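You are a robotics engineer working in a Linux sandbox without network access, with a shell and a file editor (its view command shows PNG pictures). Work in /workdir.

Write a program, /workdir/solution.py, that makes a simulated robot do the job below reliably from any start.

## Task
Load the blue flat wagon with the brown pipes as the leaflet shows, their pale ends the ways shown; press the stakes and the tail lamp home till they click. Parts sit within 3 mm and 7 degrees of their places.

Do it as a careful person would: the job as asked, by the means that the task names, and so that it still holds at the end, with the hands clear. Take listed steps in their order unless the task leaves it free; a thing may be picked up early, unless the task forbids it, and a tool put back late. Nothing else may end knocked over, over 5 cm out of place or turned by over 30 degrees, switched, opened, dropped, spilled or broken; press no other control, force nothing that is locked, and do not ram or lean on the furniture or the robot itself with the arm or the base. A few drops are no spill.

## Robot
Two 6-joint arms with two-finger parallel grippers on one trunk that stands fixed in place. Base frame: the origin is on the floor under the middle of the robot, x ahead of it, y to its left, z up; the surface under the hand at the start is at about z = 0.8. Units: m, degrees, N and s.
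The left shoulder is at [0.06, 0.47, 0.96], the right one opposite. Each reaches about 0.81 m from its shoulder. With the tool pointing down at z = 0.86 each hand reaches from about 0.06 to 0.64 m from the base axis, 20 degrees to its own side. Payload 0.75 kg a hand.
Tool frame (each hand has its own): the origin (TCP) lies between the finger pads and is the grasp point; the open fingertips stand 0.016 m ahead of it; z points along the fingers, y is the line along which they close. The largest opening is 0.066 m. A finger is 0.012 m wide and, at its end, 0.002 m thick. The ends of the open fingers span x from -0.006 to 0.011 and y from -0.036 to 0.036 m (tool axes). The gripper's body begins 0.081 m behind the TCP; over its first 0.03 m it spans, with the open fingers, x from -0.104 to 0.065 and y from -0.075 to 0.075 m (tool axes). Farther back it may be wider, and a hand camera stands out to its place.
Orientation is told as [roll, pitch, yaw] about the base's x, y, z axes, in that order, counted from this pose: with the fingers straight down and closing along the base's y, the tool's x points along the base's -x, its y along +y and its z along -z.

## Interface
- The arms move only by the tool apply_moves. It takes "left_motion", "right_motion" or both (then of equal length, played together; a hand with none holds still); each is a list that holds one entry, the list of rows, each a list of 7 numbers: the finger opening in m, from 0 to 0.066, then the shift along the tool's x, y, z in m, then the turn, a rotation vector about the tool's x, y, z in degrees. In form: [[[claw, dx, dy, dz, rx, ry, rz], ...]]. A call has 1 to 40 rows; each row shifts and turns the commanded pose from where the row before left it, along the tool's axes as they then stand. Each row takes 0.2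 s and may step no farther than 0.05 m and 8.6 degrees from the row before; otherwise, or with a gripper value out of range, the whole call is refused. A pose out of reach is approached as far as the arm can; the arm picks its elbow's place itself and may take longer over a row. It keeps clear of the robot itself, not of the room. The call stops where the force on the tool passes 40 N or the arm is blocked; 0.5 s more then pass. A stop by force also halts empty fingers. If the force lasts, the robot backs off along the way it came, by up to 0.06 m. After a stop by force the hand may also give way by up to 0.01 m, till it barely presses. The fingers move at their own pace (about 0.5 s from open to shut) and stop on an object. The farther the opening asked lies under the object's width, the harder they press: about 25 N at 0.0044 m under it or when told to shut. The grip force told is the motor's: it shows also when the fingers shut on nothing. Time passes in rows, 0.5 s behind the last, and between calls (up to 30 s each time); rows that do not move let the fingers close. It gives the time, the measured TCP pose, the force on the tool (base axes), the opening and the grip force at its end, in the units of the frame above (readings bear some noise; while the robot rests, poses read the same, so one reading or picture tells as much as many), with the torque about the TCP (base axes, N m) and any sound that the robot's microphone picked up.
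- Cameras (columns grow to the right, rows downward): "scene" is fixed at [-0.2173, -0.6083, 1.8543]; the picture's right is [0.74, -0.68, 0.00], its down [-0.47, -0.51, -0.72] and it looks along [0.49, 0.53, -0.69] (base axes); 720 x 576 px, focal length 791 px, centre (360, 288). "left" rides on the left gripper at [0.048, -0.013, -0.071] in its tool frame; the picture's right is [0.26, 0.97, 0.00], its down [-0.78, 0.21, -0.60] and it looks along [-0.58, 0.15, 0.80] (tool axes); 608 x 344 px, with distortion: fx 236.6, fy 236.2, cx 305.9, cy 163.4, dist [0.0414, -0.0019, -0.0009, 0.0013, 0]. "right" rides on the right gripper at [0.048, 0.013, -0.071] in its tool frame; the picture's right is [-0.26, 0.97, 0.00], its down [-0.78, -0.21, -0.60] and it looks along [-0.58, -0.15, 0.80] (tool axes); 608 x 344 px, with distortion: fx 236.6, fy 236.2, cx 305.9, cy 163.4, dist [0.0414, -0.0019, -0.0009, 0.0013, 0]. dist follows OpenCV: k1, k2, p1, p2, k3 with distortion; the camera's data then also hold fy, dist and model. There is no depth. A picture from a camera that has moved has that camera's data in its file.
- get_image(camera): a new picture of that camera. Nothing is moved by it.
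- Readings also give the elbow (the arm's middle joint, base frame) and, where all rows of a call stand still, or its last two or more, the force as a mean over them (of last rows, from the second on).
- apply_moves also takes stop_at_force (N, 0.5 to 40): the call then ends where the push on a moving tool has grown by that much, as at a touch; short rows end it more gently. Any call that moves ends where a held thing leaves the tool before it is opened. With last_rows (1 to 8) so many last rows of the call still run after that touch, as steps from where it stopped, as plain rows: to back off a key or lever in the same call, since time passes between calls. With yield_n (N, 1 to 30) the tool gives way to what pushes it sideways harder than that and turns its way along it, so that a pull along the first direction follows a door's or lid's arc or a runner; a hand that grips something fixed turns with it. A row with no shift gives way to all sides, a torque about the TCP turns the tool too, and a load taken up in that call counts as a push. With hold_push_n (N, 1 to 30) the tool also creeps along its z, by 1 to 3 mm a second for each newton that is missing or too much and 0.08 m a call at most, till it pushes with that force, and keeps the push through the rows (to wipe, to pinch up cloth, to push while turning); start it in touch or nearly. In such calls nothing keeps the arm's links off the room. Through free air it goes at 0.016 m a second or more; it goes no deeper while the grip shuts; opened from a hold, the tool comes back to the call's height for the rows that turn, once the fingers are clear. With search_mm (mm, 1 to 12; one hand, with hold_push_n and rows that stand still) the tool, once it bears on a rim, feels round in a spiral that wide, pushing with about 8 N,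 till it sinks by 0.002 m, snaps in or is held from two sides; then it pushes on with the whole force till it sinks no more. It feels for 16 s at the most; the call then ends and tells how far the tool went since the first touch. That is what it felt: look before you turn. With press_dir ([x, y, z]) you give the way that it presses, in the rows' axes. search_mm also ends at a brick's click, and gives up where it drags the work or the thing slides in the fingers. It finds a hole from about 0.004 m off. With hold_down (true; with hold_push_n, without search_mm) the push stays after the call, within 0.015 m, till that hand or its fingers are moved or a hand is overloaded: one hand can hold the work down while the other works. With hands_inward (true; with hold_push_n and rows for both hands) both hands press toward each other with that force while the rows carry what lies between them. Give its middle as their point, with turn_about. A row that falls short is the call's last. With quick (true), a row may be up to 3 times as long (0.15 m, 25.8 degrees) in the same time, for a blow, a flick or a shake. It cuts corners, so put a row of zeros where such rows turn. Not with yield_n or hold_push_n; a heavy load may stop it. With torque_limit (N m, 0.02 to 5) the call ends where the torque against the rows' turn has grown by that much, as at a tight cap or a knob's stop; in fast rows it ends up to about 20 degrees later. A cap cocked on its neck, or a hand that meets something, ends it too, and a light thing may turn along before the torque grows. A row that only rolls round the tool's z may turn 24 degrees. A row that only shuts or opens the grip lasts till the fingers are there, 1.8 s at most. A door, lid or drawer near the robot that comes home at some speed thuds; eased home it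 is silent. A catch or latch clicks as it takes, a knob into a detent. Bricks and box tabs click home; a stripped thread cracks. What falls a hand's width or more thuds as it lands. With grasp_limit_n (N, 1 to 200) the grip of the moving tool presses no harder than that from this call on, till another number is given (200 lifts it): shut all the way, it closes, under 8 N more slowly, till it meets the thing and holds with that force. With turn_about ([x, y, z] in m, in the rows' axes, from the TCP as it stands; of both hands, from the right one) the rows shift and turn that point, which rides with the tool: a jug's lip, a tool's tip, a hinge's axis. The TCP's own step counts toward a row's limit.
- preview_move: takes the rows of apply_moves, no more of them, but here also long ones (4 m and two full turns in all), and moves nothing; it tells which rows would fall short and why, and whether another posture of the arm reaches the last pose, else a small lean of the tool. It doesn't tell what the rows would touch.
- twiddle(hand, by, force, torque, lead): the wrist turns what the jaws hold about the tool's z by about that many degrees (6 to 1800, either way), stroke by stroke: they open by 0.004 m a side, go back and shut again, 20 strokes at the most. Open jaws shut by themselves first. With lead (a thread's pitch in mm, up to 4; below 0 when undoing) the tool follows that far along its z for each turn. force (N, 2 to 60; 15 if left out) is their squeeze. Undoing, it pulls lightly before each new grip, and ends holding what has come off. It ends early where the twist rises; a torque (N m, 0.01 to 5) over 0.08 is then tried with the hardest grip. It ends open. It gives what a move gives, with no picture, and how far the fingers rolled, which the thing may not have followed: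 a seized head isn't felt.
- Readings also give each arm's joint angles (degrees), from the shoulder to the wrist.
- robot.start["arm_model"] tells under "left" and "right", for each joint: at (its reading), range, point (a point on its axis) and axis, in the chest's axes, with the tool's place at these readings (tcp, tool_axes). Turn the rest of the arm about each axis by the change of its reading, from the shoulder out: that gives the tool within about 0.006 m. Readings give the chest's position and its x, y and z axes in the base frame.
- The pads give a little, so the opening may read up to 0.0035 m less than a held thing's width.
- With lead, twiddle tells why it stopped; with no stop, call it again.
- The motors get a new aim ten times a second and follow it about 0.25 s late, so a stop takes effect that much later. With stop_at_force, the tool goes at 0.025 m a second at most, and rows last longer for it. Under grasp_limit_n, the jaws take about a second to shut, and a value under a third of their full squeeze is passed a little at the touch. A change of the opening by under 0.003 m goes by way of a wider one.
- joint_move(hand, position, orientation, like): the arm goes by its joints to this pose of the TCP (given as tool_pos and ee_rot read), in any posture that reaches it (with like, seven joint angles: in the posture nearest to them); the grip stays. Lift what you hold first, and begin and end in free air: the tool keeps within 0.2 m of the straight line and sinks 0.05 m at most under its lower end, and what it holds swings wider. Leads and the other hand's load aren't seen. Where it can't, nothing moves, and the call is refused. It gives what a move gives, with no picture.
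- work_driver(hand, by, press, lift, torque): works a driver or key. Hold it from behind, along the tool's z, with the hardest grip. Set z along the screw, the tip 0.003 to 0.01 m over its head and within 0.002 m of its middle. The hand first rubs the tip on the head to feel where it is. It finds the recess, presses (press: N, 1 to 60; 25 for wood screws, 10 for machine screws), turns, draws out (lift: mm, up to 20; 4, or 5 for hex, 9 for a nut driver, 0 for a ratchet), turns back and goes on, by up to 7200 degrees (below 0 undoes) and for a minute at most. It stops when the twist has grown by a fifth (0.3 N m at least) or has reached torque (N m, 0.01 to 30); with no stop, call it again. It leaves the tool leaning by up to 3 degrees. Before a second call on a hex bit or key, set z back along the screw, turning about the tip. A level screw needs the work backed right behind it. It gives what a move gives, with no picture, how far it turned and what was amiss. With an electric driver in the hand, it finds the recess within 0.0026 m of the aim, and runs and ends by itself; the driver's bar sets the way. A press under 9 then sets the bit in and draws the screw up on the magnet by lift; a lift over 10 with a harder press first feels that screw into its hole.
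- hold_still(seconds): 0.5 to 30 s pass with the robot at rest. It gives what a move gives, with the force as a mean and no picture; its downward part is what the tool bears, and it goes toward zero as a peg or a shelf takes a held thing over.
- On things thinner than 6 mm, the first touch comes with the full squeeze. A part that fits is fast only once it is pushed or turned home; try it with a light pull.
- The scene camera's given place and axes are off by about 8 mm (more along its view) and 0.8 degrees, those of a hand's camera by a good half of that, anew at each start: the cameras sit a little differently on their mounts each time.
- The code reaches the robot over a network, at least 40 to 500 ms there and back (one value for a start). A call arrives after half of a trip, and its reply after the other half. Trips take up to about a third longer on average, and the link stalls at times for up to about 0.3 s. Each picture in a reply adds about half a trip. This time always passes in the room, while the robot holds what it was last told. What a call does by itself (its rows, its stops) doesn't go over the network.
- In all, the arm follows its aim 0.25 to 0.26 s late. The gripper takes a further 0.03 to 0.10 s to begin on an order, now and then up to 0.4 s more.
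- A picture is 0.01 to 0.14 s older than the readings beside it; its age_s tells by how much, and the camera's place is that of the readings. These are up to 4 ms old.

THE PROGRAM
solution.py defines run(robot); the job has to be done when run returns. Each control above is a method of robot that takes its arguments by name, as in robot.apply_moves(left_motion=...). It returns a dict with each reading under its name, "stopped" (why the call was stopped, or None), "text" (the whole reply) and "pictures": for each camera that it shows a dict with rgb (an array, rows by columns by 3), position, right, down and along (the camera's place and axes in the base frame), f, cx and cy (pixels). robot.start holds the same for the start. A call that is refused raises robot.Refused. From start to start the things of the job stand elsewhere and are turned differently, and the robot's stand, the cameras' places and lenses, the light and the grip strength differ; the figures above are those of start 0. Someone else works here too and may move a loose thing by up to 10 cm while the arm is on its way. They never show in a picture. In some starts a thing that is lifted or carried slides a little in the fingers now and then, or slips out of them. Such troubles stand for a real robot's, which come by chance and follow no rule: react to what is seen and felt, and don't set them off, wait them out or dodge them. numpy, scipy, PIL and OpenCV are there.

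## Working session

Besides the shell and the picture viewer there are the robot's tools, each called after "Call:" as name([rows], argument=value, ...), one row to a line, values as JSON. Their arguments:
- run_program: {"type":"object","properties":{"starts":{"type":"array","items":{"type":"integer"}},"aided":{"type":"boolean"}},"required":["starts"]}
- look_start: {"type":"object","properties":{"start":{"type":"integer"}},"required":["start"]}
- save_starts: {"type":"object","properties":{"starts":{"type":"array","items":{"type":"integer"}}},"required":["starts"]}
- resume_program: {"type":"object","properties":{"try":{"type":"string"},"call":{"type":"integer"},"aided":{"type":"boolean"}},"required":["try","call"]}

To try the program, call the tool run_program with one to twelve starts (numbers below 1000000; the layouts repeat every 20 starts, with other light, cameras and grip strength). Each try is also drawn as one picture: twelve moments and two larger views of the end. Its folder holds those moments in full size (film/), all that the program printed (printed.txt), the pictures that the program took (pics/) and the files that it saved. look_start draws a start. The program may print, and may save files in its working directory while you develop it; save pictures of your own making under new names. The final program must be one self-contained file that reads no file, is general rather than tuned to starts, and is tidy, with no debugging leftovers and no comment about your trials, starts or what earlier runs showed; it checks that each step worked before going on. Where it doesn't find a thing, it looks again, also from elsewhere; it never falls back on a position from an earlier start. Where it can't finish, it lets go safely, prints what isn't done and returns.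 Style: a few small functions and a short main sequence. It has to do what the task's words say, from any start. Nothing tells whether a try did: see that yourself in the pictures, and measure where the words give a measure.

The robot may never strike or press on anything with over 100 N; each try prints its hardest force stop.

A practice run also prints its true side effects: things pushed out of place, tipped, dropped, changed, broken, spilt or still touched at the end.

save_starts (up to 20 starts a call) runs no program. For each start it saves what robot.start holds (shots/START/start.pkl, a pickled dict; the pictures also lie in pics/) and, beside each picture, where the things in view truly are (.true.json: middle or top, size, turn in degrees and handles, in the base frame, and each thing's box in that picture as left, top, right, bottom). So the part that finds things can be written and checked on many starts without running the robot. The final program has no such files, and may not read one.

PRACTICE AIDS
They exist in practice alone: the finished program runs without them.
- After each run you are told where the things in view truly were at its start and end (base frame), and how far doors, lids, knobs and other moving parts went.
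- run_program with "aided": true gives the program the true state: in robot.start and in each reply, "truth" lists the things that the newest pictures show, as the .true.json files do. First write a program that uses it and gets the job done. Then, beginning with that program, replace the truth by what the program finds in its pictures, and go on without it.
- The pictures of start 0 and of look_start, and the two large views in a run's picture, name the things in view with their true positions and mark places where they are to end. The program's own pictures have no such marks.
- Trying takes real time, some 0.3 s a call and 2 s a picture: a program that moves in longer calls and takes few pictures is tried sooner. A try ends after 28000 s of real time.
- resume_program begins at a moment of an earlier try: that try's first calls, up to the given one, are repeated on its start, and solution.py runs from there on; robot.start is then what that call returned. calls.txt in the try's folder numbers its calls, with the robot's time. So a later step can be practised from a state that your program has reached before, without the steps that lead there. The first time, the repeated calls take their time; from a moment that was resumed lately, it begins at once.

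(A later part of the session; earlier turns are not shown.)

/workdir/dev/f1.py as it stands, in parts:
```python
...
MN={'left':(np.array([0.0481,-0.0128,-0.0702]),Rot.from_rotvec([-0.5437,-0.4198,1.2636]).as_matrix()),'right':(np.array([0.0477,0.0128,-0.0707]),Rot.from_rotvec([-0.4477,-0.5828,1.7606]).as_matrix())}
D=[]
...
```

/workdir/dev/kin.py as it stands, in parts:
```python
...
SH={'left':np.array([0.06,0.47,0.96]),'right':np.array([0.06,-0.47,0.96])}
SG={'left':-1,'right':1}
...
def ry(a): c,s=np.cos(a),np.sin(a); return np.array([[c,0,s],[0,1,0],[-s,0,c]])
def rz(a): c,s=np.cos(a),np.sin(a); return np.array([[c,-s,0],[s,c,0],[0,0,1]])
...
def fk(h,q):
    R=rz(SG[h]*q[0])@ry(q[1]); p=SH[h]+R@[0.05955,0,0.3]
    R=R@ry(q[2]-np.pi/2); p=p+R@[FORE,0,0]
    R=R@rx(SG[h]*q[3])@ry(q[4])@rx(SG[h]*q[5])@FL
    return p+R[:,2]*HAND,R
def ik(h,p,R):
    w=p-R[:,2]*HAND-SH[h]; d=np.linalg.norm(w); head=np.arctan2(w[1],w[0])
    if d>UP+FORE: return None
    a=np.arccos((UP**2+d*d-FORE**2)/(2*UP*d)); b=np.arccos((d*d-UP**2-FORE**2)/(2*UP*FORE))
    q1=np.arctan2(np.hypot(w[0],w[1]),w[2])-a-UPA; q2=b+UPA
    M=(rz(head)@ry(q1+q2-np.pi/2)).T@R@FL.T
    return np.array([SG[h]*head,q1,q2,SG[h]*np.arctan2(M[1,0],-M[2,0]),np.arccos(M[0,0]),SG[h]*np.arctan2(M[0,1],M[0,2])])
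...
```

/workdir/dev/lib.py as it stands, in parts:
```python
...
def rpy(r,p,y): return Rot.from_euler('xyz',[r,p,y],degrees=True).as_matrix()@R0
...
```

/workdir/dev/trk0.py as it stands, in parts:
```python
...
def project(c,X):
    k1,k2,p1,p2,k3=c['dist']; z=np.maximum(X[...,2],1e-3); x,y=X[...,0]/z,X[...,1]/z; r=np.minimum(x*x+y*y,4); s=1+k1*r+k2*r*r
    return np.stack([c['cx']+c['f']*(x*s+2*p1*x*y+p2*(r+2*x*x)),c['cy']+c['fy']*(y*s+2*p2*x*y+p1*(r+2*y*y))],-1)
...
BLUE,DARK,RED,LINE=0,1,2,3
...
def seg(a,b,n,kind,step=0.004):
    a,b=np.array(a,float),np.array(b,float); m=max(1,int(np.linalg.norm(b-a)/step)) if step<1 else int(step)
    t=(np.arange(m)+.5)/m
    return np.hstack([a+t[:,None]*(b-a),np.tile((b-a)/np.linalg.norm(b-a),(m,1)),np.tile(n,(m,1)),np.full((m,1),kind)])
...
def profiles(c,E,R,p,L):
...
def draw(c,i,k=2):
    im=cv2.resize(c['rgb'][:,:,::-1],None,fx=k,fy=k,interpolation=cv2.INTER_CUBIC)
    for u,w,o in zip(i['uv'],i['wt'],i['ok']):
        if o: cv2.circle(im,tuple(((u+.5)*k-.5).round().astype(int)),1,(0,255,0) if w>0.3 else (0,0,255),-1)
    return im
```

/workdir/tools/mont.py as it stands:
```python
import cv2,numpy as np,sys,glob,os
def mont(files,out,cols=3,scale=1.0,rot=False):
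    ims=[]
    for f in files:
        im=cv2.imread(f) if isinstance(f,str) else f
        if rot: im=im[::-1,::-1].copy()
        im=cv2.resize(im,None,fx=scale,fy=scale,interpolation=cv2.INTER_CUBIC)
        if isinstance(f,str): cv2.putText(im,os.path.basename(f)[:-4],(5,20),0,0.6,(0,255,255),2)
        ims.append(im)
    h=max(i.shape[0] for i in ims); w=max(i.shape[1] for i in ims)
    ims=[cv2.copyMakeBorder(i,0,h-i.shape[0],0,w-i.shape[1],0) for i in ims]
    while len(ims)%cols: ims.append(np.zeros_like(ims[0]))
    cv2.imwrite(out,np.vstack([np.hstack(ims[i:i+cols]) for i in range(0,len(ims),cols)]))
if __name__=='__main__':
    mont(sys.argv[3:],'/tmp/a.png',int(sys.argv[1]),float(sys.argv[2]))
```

View /tmp/a.png

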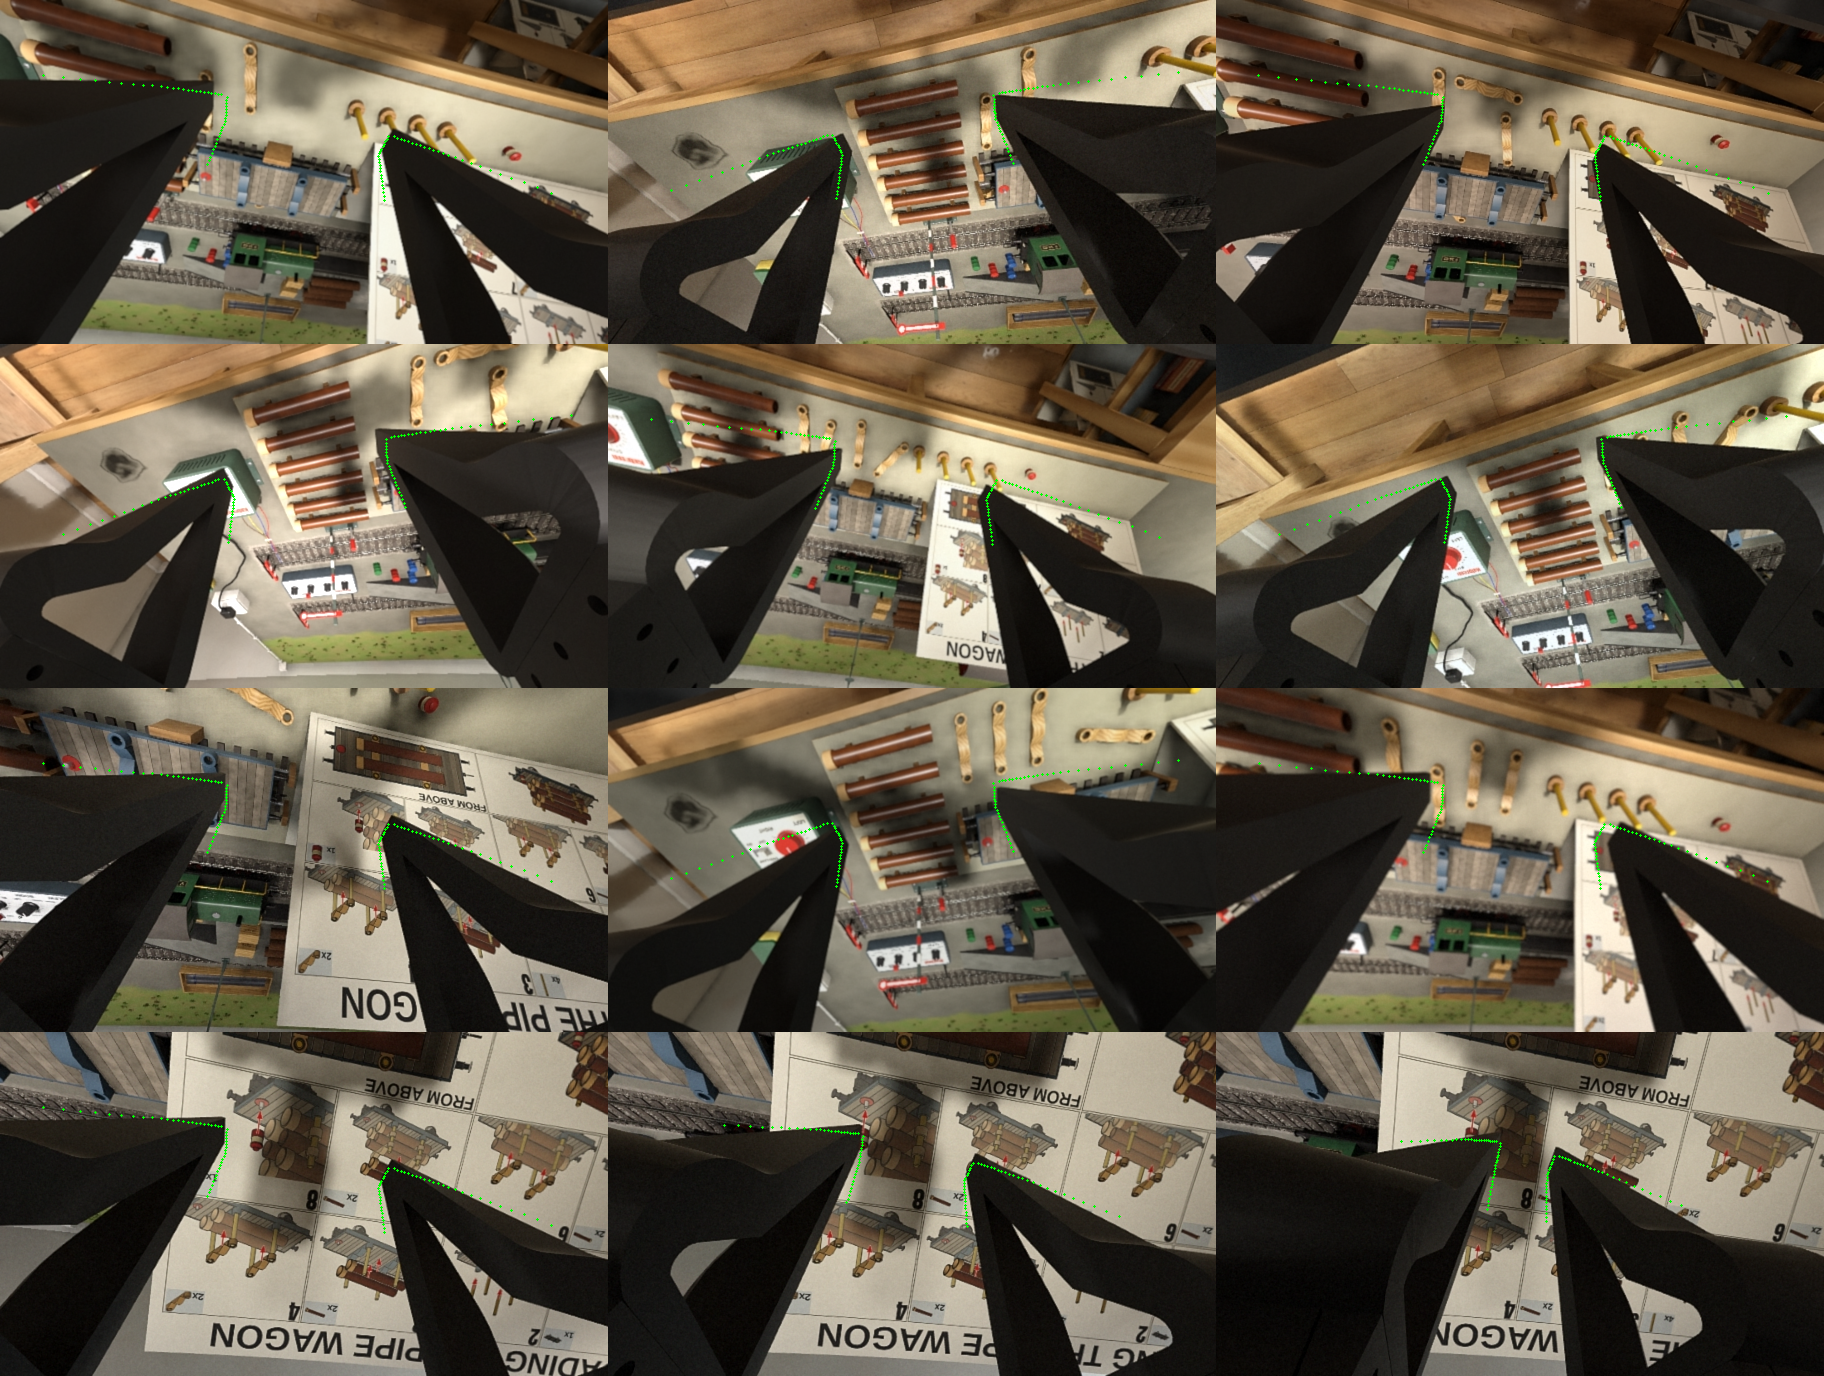

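```bash
cd /workdir/dev && cat > f2.py <<'E'
from f1 import *
keys='xa xb t0 x1 t1 x2 y2 xc'.split()
def fmodel(G,w):
    g={k:v/1000 for k,v in G.items()}; E=[]
    for s in(-1,1):
        y=s*w/2
        E+=[seg([g['xa'],y+s*g['t0'],.016],[g['x1'],y+s*g['t1'],-.012],[-1,0,0],DARK,24),
            seg([g['xa']-.001,y,.016],[g['xb']+.001,y,.016],[0,s,0],DARK,10),
            seg([g['xc'],y,.016],[g['x2'],y+s*g['y2'],-.025],[1,0,0],DARK,30)]
    return np.vstack(E)
G=dict(xa=9,xb=-1,xc=-1,t0=1.5,x1=15,t1=13,x2=-9,y2=2)
def normals(c,E,R,p):
    uv=project(c,(E[:,:3]-p)@R); tg=project(c,(E[:,:3]+1e-4*E[:,3:6]-p)@R)-uv; tg/=np.linalg.norm(tg,axis=1,keepdims=True)
    n=np.stack([-tg[:,1],tg[:,0]],1); n*=np.sign(((project(c,(E[:,:3]+1e-4*E[:,6:9]-p)@R)-uv)*n).sum(1))[:,None]
    return uv,n
def search(c,h,w,G):
    p,R=MN[h]; E=fmodel(G,w); uv,n=normals(c,E,R,p)
    g=np.mgrid[-16:16.1:1,-16:16.1:1,-16:16.1:2].reshape(3,-1).T/1000
    uv=project(c,(E[None,:,:3]-p-g[:,None])@R)
    m=np.clip((c['rgb'].max(2).astype(np.float32)-35)/35,0,1); m=cv2.GaussianBlur(m,(0,0),1)
    f=lambda x:cv2.remap(m,x[...,0].astype(np.float32),x[...,1].astype(np.float32),cv2.INTER_LINEAR,borderMode=cv2.BORDER_REPLICATE)
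    sc=(f(uv-3*n)-2*f(uv+3*n)+f(uv-7*n)*.3-f(uv+7*n)*.3).mean(1)
    return g[sc.argmax()]
def meas(c,E,R,p,s):
    uv,n,t,r,ok=profiles(c,E,R,p,int(3*s+1)); r=np.clip(r,0,None)
    peak=(r>=np.roll(r,1,1))&(r>=np.roll(r,-1,1)); peak[:,[0,-1]]=False
    den=np.roll(r,1,1)+np.roll(r,-1,1)-2*r
    tt=t+0.5*np.where(peak,0.5*(np.roll(r,1,1)-np.roll(r,-1,1))/np.minimum(den,-1e-9),0)
    w=peak*np.minimum(r,2)**2*np.exp(-0.5*(tt/s)**2)*ok[:,None]
    res=(w*tt).sum(1)/(w.sum(1)+1e-9); wt=w.sum(1)/(w.sum(1)+0.5)
    return uv+res[:,None]*n,n,wt
for s,h,w,c in D: c['log']=np.log(cv2.GaussianBlur(c['rgb'].astype(np.float32),(0,0),0.5)+60)*2
ids=sorted({(s,h) for s,h,w,c in D}); X=np.zeros((len(ids),6))
for rnd in range(2):
  for s,h,w,c in D[:40]: X[ids.index((s,h)),:3]=search(c,h,w,G); X[ids.index((s,h)),3:]=0
  for sg in(4,3,2,1.5,1,1):
    cam=lambda X,s,h:(Rot.from_rotvec(X[ids.index((s,h)),3:]).as_matrix()@MN[h][1],MN[h][0]+X[ids.index((s,h)),:3])
    M=[meas(c,fmodel(G,w),*cam(X,s,h),sg) for s,h,w,c in D]
    def res(v):
        g=dict(zip(keys,v[:len(keys)])); X=v[len(keys):].reshape(-1,6); o=[]; EE={}
        for (s,h,w,c),(u,n,wt) in zip(D,M):
            R,p=cam(X,s,h); E=EE.setdefault(w,None)
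            if E is None: E=EE[w]=fmodel(g,w)
            o.append(((project(c,(E[:,:3]-p)@R)-u)*n).sum(1)*np.sqrt(wt))
        return np.concatenate(o+[(X/([.005]*3+[.007]*3)).ravel()*1.5])
    v=np.r_[[G[k] for k in keys],X.ravel()]; r0=res(v); J=np.zeros((len(r0),len(v))); own=np.r_[np.repeat([ids.index(d[:2]) for d in D],128),np.repeat(np.arange(len(ids)),6)]
    for i in range(len(keys)): d=np.zeros(len(v)); d[i]=1e-3; J[:,i]=(res(v+d)-r0)/1e-3
    for j in range(6):
        d=np.zeros(len(v)); d[len(keys)+j::6]=1e-6; J[np.arange(len(r0)),len(keys)+j+6*own]=(res(v+d)-r0)/1e-6
    v=v-np.linalg.lstsq(J,r0,rcond=None)[0]; G=dict(zip(keys,v)); X=v[len(keys):].reshape(-1,6)
  print({k:round(x,2) for k,x in G.items()},res(v).std())
for (s,h),x,m in zip(ids,X,M): print(s,h[0],(x[:3]*1e3).round(1),np.degrees(x[3:]).round(1),'%.2f'%m[2].mean(),end=' | ' if h=='left' else '\n')
print(X.mean(0)*1e3,X.std(0)*1e3)
ims=[]
for (s,h,w,c),m in list(zip(D,M))[:9]+list(zip(D,M))[-3:]:
    R,p=cam(X,s,h); uv=project(c,(fmodel(G,w)[:,:3]-p)@R); ims.append(draw(c,dict(uv=uv,wt=m[2],ok=np.ones(len(uv))),2)[100:500,300:900])
mont(ims,'/tmp/a.png',3)
E
python f2.py
```

```text
{'xa': np.float64(8.44), 'xb': np.float64(3434.09), 't0': np.float64(2.31), 'x1': np.float64(14.18), 't1': np.float64(14.05), 'x2': np.float64(-15.56), 'y2': np.float64(3.83), 'xc': np.float64(-1.19)} 0.2969257011874117
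{'xa': np.float64(8.44), 'xb': np.float64(3434.09), 't0': np.float64(2.32), 'x1': np.float64(14.19), 't1': np.float64(14.04), 'x2': np.float64(-15.56), 'y2': np.float64(3.83), 'xc': np.float64(-1.19)} 0.2969420053795165
0 l [-6.4  2.7  6.1] [-0.  -0.1 -0.4] 0.66 | 0 r [ 2.9 -1.8 -5.8] [ 0.1  0.1 -0.1] 0.70
1 l [ 3.6 -1.  -0.7] [-0.2  0.3 -0. ] 0.73 | 1 r [-3.4 -1.3 -0.6] [ 0.1  0.  -0.8] 0.70
2 l [ 7.1 -0.9 -8.3] [ 0.2  0.  -0.3] 0.73 | 2 r [ 2.9  0.1 -7.6] [-0.2 -0.2  0.4] 0.74
3 l [-4.2  0.8 -0.2] [-0.1  0.2  0.2] 0.67 | 3 r [ 2.6 -0.9 -0.8] [0.1 0.1 0. ] 0.69
4 l [-8.   1.1 11.7] [ 0.   0.1 -0.2] 0.71 | 4 r [-4.6 -1.9  7.6] [ 0.3 -0.  -0.1] 0.69
5 l [ 4.7  1.3 -9.8] [ 0.   0.1 -0.3] 0.71 | 5 r [-1.3  1.7  2.7] [-0.4  0.   0.3] 0.69
6 l [-2.6  2.4 -0. ] [ 0.1 -0.1 -0.3] 0.70 | 6 r [-1.2  0.6 -1.5] [-0.1 -0.1  0.2] 0.72
7 l [-1.1  4.3 -7.2] [-0.1 -0.1 -0.1] 0.75 | 7 r [-1.  -1.2  3.2] [ 0.  -0.1 -0.1] 0.71
8 l [-6.7 -0.1  5.6] [ 0.   0.1 -0.2] 0.73 | 8 r [-5.5 -0.7  3.5] [-0.1 -0.2  0. ] 0.73
9 l [ 4.5 -1.8 -2.2] [-0.1 -0.  -0.2] 0.71 | 9 r [6.7 3.8 6.5] [-0.2 -0.  -0. ] 0.74
10 l [ 3.1 -4.5 -3.3] [ 0.1  0.2 -0.2] 0.69 | 10 r [-4.1 -0.4  4.8] [-0.1 -0.1  0.2] 0.71
11 l [-0.9  8.   1.6] [-0.4 -0.1 -0.2] 0.74 | 11 r [-1.3  2.7  2.2] [ 0.2  0.1 -0.1] 0.73
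12 l [2.2 2.2 0.8] [-0.3  0.2  0.2] 0.74 | 12 r [ 5.   1.7 -2.4] [-0.   0.1 -0. ] 0.72
13 l [-1.4  2.3 -3.6] [ 0.  -0.2 -0.1] 0.73 | 13 r [0.6 2.  0.9] [ 0.3  0.  -0.3] 0.72
14 l [ 0.8 -2.3  5.8] [ 0.1  0.1 -0. ] 0.66 | 14 r [0.3 2.5 3.9] [-0.3  0.  -0.1] 0.71
15 l [ 1.6 -0.9 -5.3] [-0.   0.1  0. ] 0.73 | 15 r [ 7.4 -7.  -3.1] [0.1 0.2 0.3] 0.73
16 l [ 0.6  0.3 -7.5] [ 0.  -0.2 -0.1] 0.72 | 16 r [ 3.  -0.2  1.1] [-0.2  0.1  0.2] 0.69
17 l [-2.1  2.2 -1.4] [-0.2  0.3 -0.1] 0.71 | 17 r [ 2.5 -0.4 -6.6] [-0.1 -0.2 -0.1] 0.72
18 l [-1.1 -1.1 -0.7] [-0.1  0.   0.1] 0.71 | 18 r [ 1.  -1.9 -6.5] [ 0.1  0.  -0.1] 0.71
19 l [-1.3  1.1 11.4] [ 0.2 -0.3 -0. ] 0.66 | 19 r [-4.8 -2.6 10.3] [ 0.  -0.1 -0. ] 0.68
[ 1.67152650e-05  2.72212324e-01  1.08286999e-01 -4.36572119e-01
  1.03740496e-02 -1.07136524e+00] [3.81521151 2.51851731 5.42948467 2.81465503 2.50230799 3.82718491]
```

View /tmp/a.png

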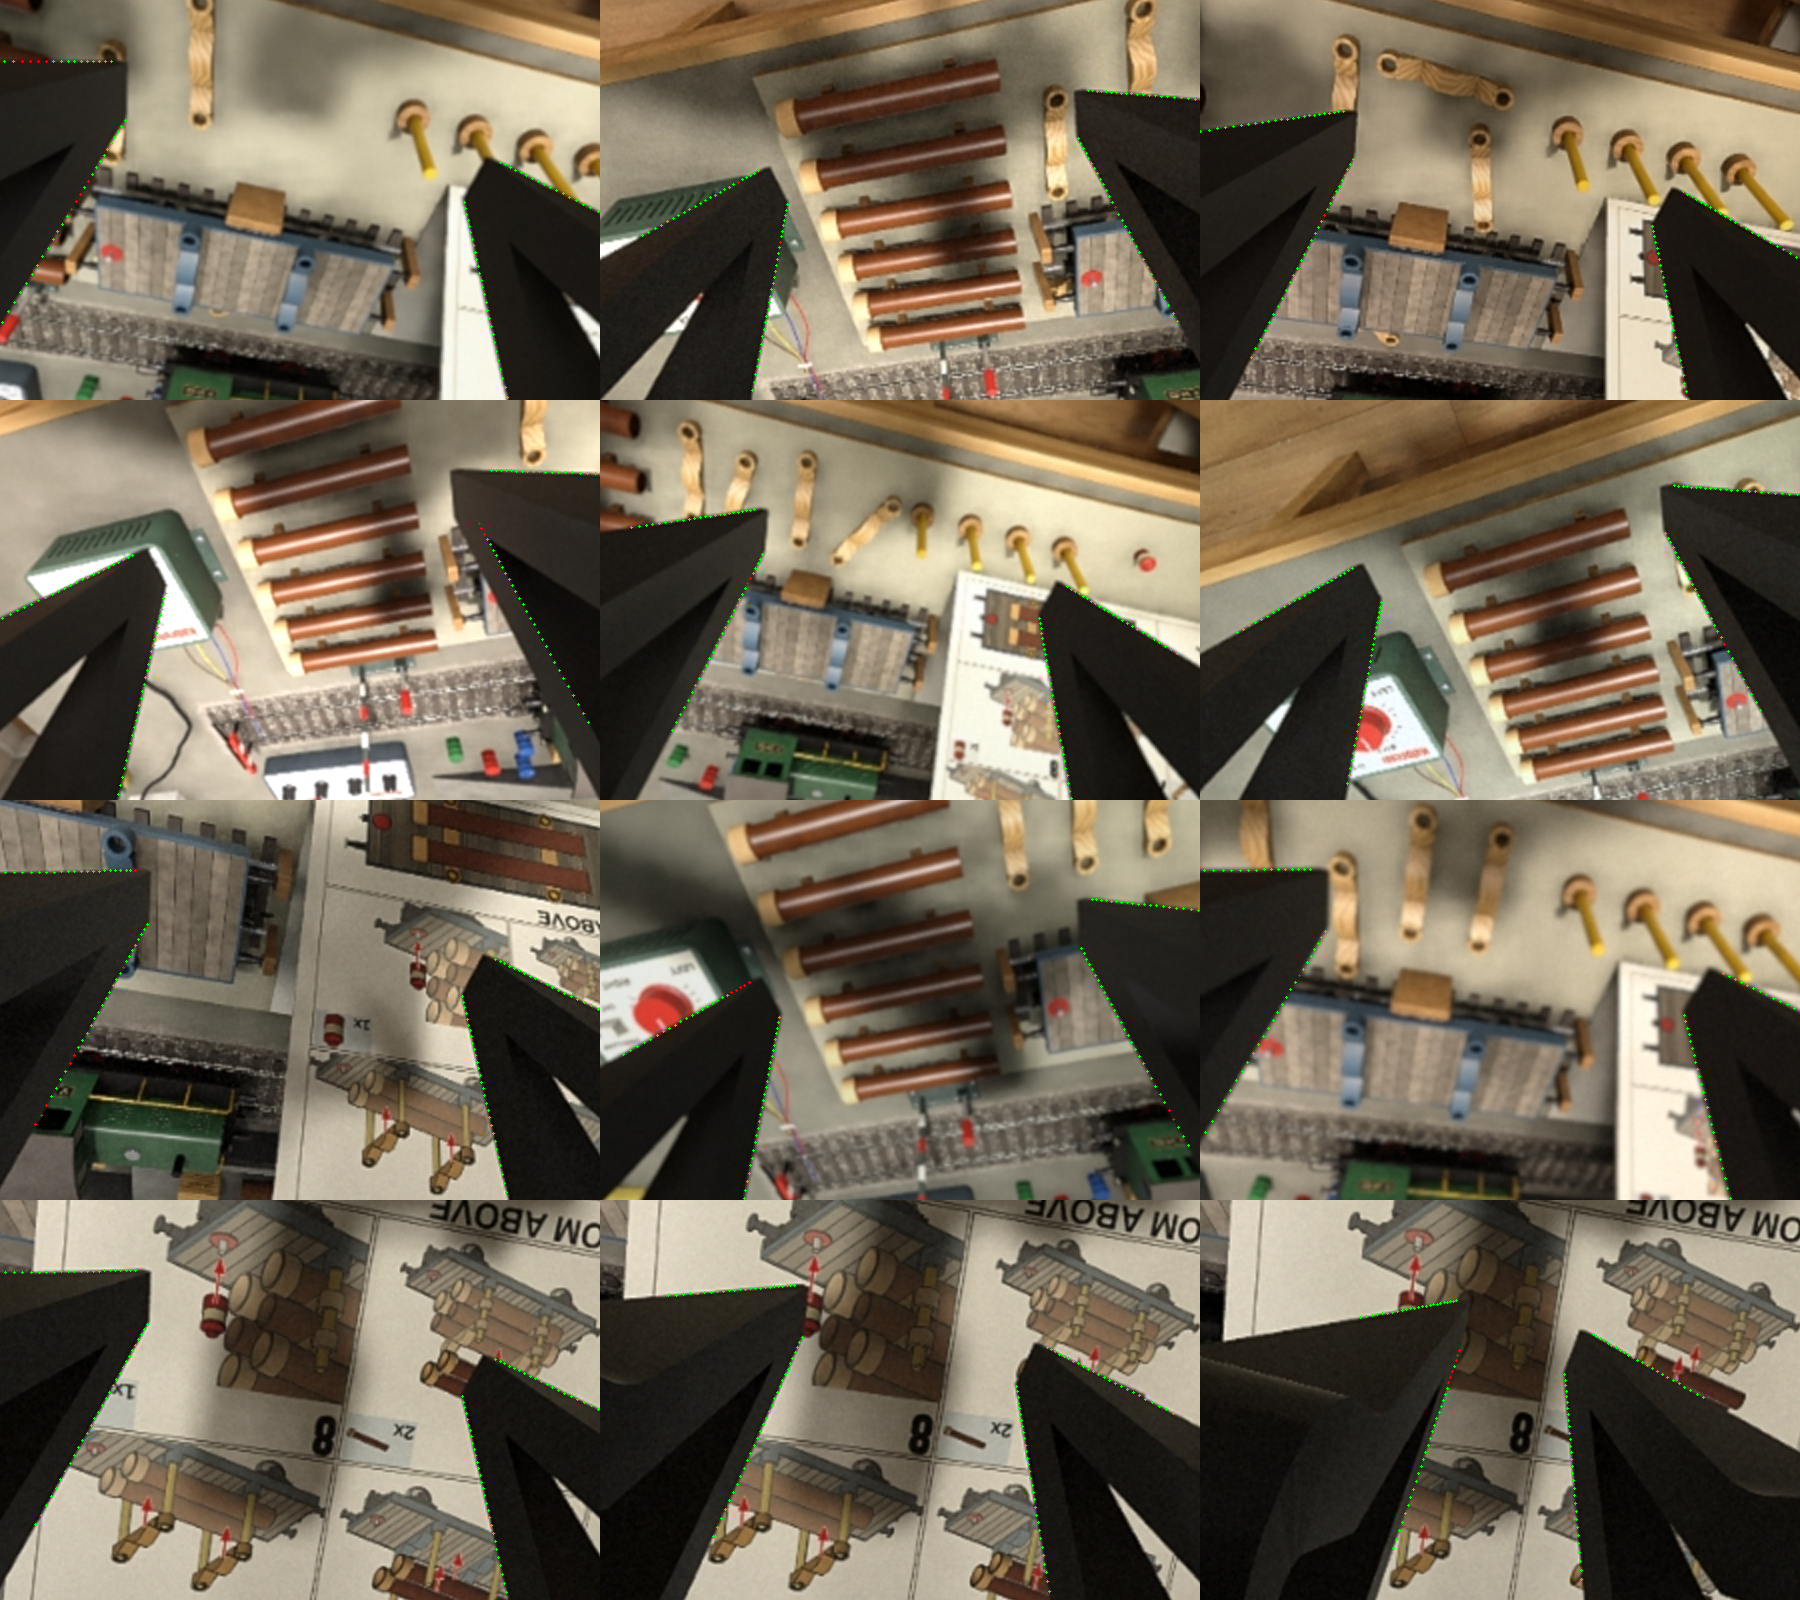

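```bash
cd /workdir/dev && sed -i "s/keys='xa xb t0 x1 t1 x2 y2 xc'/keys='xa t0 x1 t1 x2 y2 xc y0'/; s/seg(\[g\['xa'\]-.001,y,.016\],\[g\['xb'\]+.001,y,.016\]/seg([.0075,y+s*g['y0'],.016],[0,y+s*g['y0'],.016]/; s/seg(\[g\['xc'\],y,.016\]/seg([g['xc'],y+s*g['y0'],.016]/; s/^G=dict(xa=9.*/G=dict(xa=8.44,xc=-1.2,t0=2.3,x1=14.2,t1=14,x2=-15.5,y2=3.8,y0=0)/; s/for rnd in range(2)/for rnd in range(1)/" f2.py && python f2.py | sed -n '1p;5p;21,22p' ; cat a6.py a7.py | head -50
```

```text
{'xa': np.float64(8.42), 't0': np.float64(2.3), 'x1': np.float64(14.15), 't1': np.float64(14.11), 'x2': np.float64(-15.45), 'y2': np.float64(3.77), 'xc': np.float64(-1.12), 'y0': np.float64(-0.04)} 0.3126290418524617
3 l [-4.2  0.8 -0.2] [-0.1  0.2  0.2] 0.81 | 3 r [ 2.6 -0.9 -1.1] [ 0.1  0.1 -0. ] 0.81
19 l [-1.3  1.1 11.3] [ 0.2 -0.3 -0. ] 0.80 | 19 r [-4.8 -2.6 10.3] [ 0.  -0.1 -0.1] 0.77
[-1.12940463e-04  2.66431594e-01  7.63398281e-02 -5.07322860e-01
from trk0 import *
P=pics('006_start3','right'); ims=[]
for n,ax in [(6,0),(13,1),(10,1)]:
    c=P[n]; r=c['read']; pt=np.array(r['left_tool_pos']); Rt=rpy(*r['left_ee_rot']); R,p=pose_of(c)
    a,z=np.meshgrid(np.arange(-0.12,0.1,0.0004),np.arange(-0.2,0.04,0.0004))
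    X=np.zeros(a.shape+(3,)); X[...,ax]=a; X[...,2]=z
    if ax==0: X[...,1]=-0.013
    uv=project(c,(X@Rt.T+pt-p)@R).astype(np.float32)
    im=cv2.remap((255*(c['rgb'][:,:,::-1]/255)**0.5).astype(np.uint8),uv[...,0],uv[...,1],cv2.INTER_CUBIC)
    for k in range(-12,10,2): cv2.line(im,(300+k*25,0),(300+k*25,600),(0,200,200) if k else (0,0,255)); cv2.putText(im,str(k*10),(300+k*25,595),0,0.4,(0,0,255))
    for k in range(-20,4,2): cv2.line(im,(0,500+k*25),(600,500+k*25),(0,200,200) if k else (0,0,255)); cv2.putText(im,str(k*10),(0,500+k*25),0,0.4,(0,0,255))
    ims.append(im)
cv2.imwrite('/tmp/a.png',np.hstack(ims))
# triangulate finger corners from own pictures (1.4x montage coordinates)
P=pics('005_start3','left'); c=P[7]; K,D=Kof(c)
MR=Rot.from_matrix(np.array([[0.2555,0.9668,0.0005],[-0.776,0.2055,-0.5963],[-0.577,0.152,0.8025]]).T).as_matrix()
print({n:P[n]['read']['left_width'] for n in P})
ims=[]
for n in (7,10,14):
    im=(255*(P[n]['rgb'][70:170,200:420,::-1]/255)**0.5).astype(np.uint8); ims.append(cv2.resize(im,None,fx=6,fy=6,interpolation=cv2.INTER_CUBIC))
cv2.imwrite('/tmp/b.png',np.vstack(ims))
from trk0 import *
for run,h in [('004_start3','left'),('004_start19','left'),('004_start3','right'),('006_start3','right')]:
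    P=pics(run,h); M=[];D=[];D2=[]
    for n,c in P.items():
        r=c['read']; p,R=fk(h,qread(r,h)); Rc,pc=pose_of(c); M.append(np.r_[R.T@(pc-p),Rot.from_matrix(R.T@Rc).as_rotvec()])
        D.append(np.r_[(np.array(r[h+'_tool_pos'])-p)*1e3,np.degrees(Rot.from_matrix(rpy(*r[h+'_ee_rot'])@R.T).as_rotvec())])
    M=np.array(M); m=M.mean(0); MR=Rot.from_rotvec(m[3:]).as_matrix(); E=[]
    for n,c in P.items():
        r=c['read']; Rc,pc=pose_of(c); R=Rot.from_matrix(Rc).as_matrix()@MR.T; p=pc-R@m[:3]
        E.append(np.r_[np.degrees(ik(h,p,R)-qread(r,h)),(p-r[h+'_tool_pos'])*1e3])
    print(run,h,m.round(5),np.degrees(m[3:]).round(2)); print('  pos vs fk',np.mean(D,0).round(2),np.std(D,0).round(3)); print('  cam vs q, pos',np.std(E,0).round(3))
log=pickle.load(open('../runs/003_start3/log.pkl','rb'))
for n,k,r in log[2:5]: print(r['left_tool_pos'],r['left_joint angles'],r['right_tool_pos'],r['right_joint angles'])
```

```bash
cd /workdir/dev
cat > l1.py <<'E'
from trk0 import *
def feats(h,q):
    def pts(q):
        R=rz(SG[h]*q[0])@ry(q[1]); e=R@[0.06,0,0.3]; p,T=fk(h,q); w=p-T[:,2]*HAND-SH[h]
        return np.array([e[2],w[2]-e[2],T[2,2]*.2,T[2,0]*.05])
    return np.array([-(pts(q+1e-5*np.eye(6)[i])-pts(q))/1e-5 for i in range(6)])
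for run in('003_start3','004_start3','004_start19'):
    log=pickle.load(open(f'../runs/{run}/log.pkl','rb')); h='left'; prev=None; D=[]
    for nm,k,r in log:
        if nm=='cmd':
            if k['h']==h:
                qc=ik(h,*r); q=ik(h,np.array(last[h+'_tool_pos']),rpy(*last[h+'_ee_rot']))
                if prev is not None and not last['stopped']: D.append((q,np.degrees(q-qc),np.degrees(q-prev),feats(h,q),last[h+'_contact_force']))
                prev=q
        elif 'left_tool_pos' in r: last=r
    if not D: continue
    L=np.array([d[1] for d in D]); M=np.array([d[2] for d in D]); F=np.array([d[3] for d in D])
    print(run,len(D))
    for j in range(6):
        ok=abs(M[:,j])>0.25; s=np.sign(M[ok,j]); g=F[ok,j]@[1,.7,.3,0]
        A=np.c_[F[ok,j],-s,-s*abs(g),np.ones(ok.sum())]; x=np.linalg.solve(A.T@A+1e-4*np.eye(7),A.T@L[ok,j]); e=L[ok,j]-A@x
        big=abs(M[ok,j])>2
        print(j,ok.sum(),x.round(2),'rms small %.3f big %.3f'%(e[~big].std(),e[big].std()),'bias big %.2f'%(e[big]*s[big]).mean(),'g range',g.min().round(2),g.max().round(2))
    if run=='004_start19':
        for i in range(30,45): print(M[i].round(2),L[i].round(2))
E
python l1.py
```

```text
004_start3 88
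0 63 [0.   0.   0.   0.   0.32 0.   0.03] rms small 0.088 big 0.113 bias big 0.01 g range 0.0 0.0
1 60 [ 3.88  2.22 -1.67  5.85  0.39  1.1  -0.05] rms small 0.105 big 0.115 bias big 0.00 g range 0.13 0.47
2 80 [ 0.    5.25  1.46 -1.43 -1.05  7.56 -0.91] rms small 0.227 big 0.260 bias big -0.01 g range 0.16 0.21
3 60 [0.   0.   4.86 0.68 0.19 2.58 0.04] rms small 0.137 big 0.143 bias big -0.05 g range -0.01 0.03
4 84 [ 0.    0.   -3.86  0.31  0.17  3.31 -0.1 ] rms small 0.240 big 0.227 bias big -0.03 g range -0.01 0.0
5 74 [0.   0.   0.   0.48 0.3  0.   0.06] rms small 0.155 big 0.151 bias big -0.03 g range 0.0 0.0
004_start19 88
0 71 [0.   0.   0.   0.   0.18 0.   0.22] rms small 0.421 big 0.297 bias big 0.02 g range 0.0 0.0
1 58 [  9.73 -57.09 -44.98  12.08   1.76  -2.9   15.3 ] rms small 0.446 big 0.600 bias big -0.04 g range 0.13 0.46
2 76 [   0.   -150.77 -125.99   37.36   10.14  -45.88   43.6 ] rms small 0.800 big 1.274 bias big 0.04 g range 0.18 0.22
3 62 [ 0.    0.    8.46 65.21  0.15 73.2  -0.55] rms small 0.791 big 0.988 bias big -0.10 g range -0.01 0.03
4 81 [  0.    -0.    79.73 -11.22   0.08 -19.54   0.58] rms small 0.539 big 0.812 bias big -0.01 g range -0.01 0.01
5 76 [  0.     0.     0.   -79.52   0.32   0.     1.17] rms small 0.848 big 0.889 bias big 0.03 g range 0.0 0.0
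[-0.9  -0.05  0.55  2.34 -2.83 -1.28] [ 0.36 -1.25 -5.73 -2.74  2.88  1.87]
[ 0.45  0.36 -0.91 -0.53  2.81  0.53] [-0.22 -1.91 -4.79 -2.29  2.65  0.98]
[ 1.39  0.13 -0.2  -2.38  0.06  3.24] [-0.22 -0.99 -5.25 -2.1   2.69  0.66]
[-2.48  0.47 -2.4   4.07  2.22 -1.91] [ 0.21 -1.98 -4.9  -2.84  2.64  1.69]
[-0.81  0.04  0.79  0.09 -2.58 -2.75] [ 0.34 -0.7  -5.75 -2.29  2.92  1.84]
[ 1.71 -0.88  1.54 -3.28 -0.13 -0.02] [-0.   -0.56 -5.52 -2.2   2.55  1.21]
[ 0.01  0.03 -2.14  2.45  2.61 -0.  ] [ 0.26 -1.44 -4.62 -2.61  2.47  1.26]
[-1.69 -0.08  0.38  1.71 -1.99 -0.03] [ 0.42 -0.46 -5.82 -2.6   2.98  1.92]
[ 0.41 -0.06 -2.15 -1.36  1.52  0.52] [-0.06 -1.68 -4.8  -2.2   2.46  0.93]
[-0.01 -0.07  0.73 -0.22  0.36 -2.84] [ 0.44 -0.95 -5.87 -1.99  2.8   1.58]
[ 1.1   0.12  0.18 -2.56  1.53  5.03] [-0.13 -0.58 -6.17 -1.96  3.    0.49]
[-1.3  -1.41  3.62  2.82 -2.66 -2.16] [ 0.28 -0.45 -6.   -2.42  3.24  1.42]
[-0.   -0.1   0.99  0.91 -2.27 -0.  ] [ 0.15 -1.6  -5.06 -2.53  2.43  1.53]
[ 1.11  0.04  0.07 -1.02 -0.56  0.49] [-0.08 -1.46 -4.37 -2.16  2.41  1.03]
[ 1.14  0.05  0.21 -1.07  1.14  0.5 ] [-0.11 -1.19 -5.26 -2.31  2.32  0.82]
```

```bash
cd /workdir/dev && cat >> l1.py <<'E'
    if run=='004_start3':
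        for i in range(28,62): print(M[i].round(2),L[i].round(2),D[i][4])
        break
E
python l1.py | tail -34
```

```text
[ 0.81 -0.9   3.32 -0.2  -1.64  0.41] [-0.31  2.06  0.33  0.19  0.02  0.04] [5.6, -5.1, 0.7]
[ 0.36 -0.01 -2.03 -2.49  3.12  1.58] [-0.22  0.52  1.06  0.01 -0.26  0.17] [-4.2, 5.3, -1.6]
[-0.84 -0.06  0.8   2.48 -2.67 -1.55] [ 0.29  1.31 -0.07 -0.13  0.43  0.37] [1.5, -2.5, 1.6]
[ 0.17  0.33 -1.08 -0.46  2.52  0.4 ] [-0.47  0.27  1.42  0.22 -0.52 -0.43] [-4.7, 5.5, -1.6]
[ 1.39  0.15 -0.4  -2.29  0.43  3.3 ] [-0.4   1.02  0.99  0.5  -0.33 -0.37] [-0.8, 1.2, -0.5]
[-2.21  0.64 -2.35  4.07  2.01 -1.7 ] [ 0.15  0.31  1.33 -0.25 -0.31  0.26] [-4.6, 4.9, -0.5]
[-0.72  0.02  1.15 -0.12 -2.79 -2.84] [0.28 1.91 0.12 0.27 0.09 0.26] [4.9, -5.2, 0.3]
[ 1.5  -0.58  1.13 -3.41  0.15 -0.12] [-0.18  2.18  0.14  0.14 -0.25 -0.06] [5.0, -6.2, -0.2]
[ 0.01  0.04 -2.33  2.63  2.51  0.01] [ 0.12  0.99  1.5  -0.1  -0.54 -0.23] [-2.1, 1.7, -1.2]
[-1.56 -0.41  1.25  1.35 -2.46 -0.04] [ 0.24  2.12  0.22 -0.28  0.08  0.11] [5.1, -5.0, 0.3]
[ 0.09 -0.14 -2.79 -1.29  1.93  0.89] [-0.45  0.29  1.64  0.17 -0.67 -0.26] [-4.1, 4.2, -1.8]
[ 0.09  0.03  0.55 -0.5   0.64 -2.7 ] [ 0.08  1.42 -0.23  0.02  0.23  0.52] [2.7, -1.8, 0.9]
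[ 1.06 -0.14  0.52 -2.15  1.4   4.8 ] [-0.42  1.32  0.14  0.33 -0.02 -0.45] [2.0, -2.3, 0.9]
[-0.74 -1.3   4.57  2.55 -3.44 -1.75] [ 0.37  2.21  0.01 -0.3   0.28  0.41] [5.3, -4.7, 0.9]
[-0.08 -0.23  0.54  1.04 -1.81 -0.17] [ 0.2   0.93  0.62 -0.23 -0.1   0.31] [2.1, -2.1, 0.3]
[ 0.7  -0.   -0.28 -0.93 -0.34  0.28] [-0.35  0.75  1.41  0.3  -0.19 -0.2 ] [-3.0, 3.9, -0.6]
[ 1.09  0.04  0.26 -0.82  0.99  0.56] [-0.36  0.95  0.65  0.23 -0.51 -0.19] [3.1, -2.8, 1.1]
[ 0.05  2.58 -6.07  0.25  5.33  1.02] [-0.06  0.25  1.49  0.07 -0.44 -0.34] [-4.1, 3.7, -1.2]
[-0.89 -0.82  3.52  1.05 -4.73 -3.54] [ 0.24  2.23 -0.06 -0.07  0.4   0.29] [6.2, -5.8, 0.3]
[ 0.32 -1.91  4.   -1.05 -3.03  1.98] [-0.54  1.95  0.36  0.36 -0.11 -0.46] [5.3, -5.1, 0.5]
[ 0.01  2.27 -5.61  0.12  7.29  0.57] [ 0.4   0.54  0.9  -0.07 -0.07 -0.27] [-4.0, 4.4, -0.2]
[ 0.05 -2.38  5.73 -0.45 -4.18  0.09] [-0.32  2.22 -0.03 -0.01  0.08  0.17] [4.2, -4.7, 0.8]
[ 0.17 -0.17  1.4  -0.47 -3.19  0.87] [-0.44  1.71 -0.02  0.27  0.4  -0.39] [4.1, -2.9, 1.0]
[ 0.11 -0.01  0.06  1.    0.   -3.52] [ 0.13  0.94  0.77 -0.06  0.04  0.56] [-3.3, 4.0, -0.8]
[-0.94  0.02  0.65  2.54 -2.55 -0.12] [ 0.3   1.07  0.38 -0.13 -0.17  0.14] [1.3, -1.4, 1.0]
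[ 0.79  0.75 -3.83 -2.54  4.96 -0.01] [-0.36  0.25  1.57  0.33 -0.65  0.03] [-4.0, 4.1, -1.7]
[-0.68  2.03 -4.56  0.25  3.72  1.32] [ 0.34  0.46  1.22 -0.21 -0.3  -0.04] [-4.4, 4.6, -0.6]
[ 0.77  0.08  1.69 -3.41 -3.42  0.77] [-0.43  1.28  0.03  0.49  0.34 -0.19] [3.3, -2.7, 1.6]
[ 11.04 -14.92  24.23   2.58  -8.09  10.59] [-0.11  1.7   0.17 -0.1   0.09 -0.41] [2.7, -4.6, 0.7]
[ 0.38 -0.11 -0.15 -0.06  0.07  1.69] [-0.39  1.39  0.93  0.25  0.06 -0.23] [0.4, 0.4, -1.2]
[ 0.55 -2.05  2.71 -1.76 -2.35 -1.37] [-0.26  1.97 -0.13  0.18  0.47  0.31] [3.2, -4.4, -0.4]
[ 0.04  1.45 -2.99 -0.88  3.84  0.46] [-0.02  0.42  0.95  0.21 -0.01 -0.26] [-1.5, 4.6, -0.7]
[-0.   -1.13  3.69  0.91 -4.65  1.6 ] [ 0.45  1.86  0.05 -0.25  0.43  0.08] [3.4, -5.3, 0.1]
[-1.08 -0.15 -0.46  1.91  0.09 -0.11] [ 0.47  0.81  1.17 -0.41 -0.18  0.62] [-1.1, 1.3, -0.9]
```

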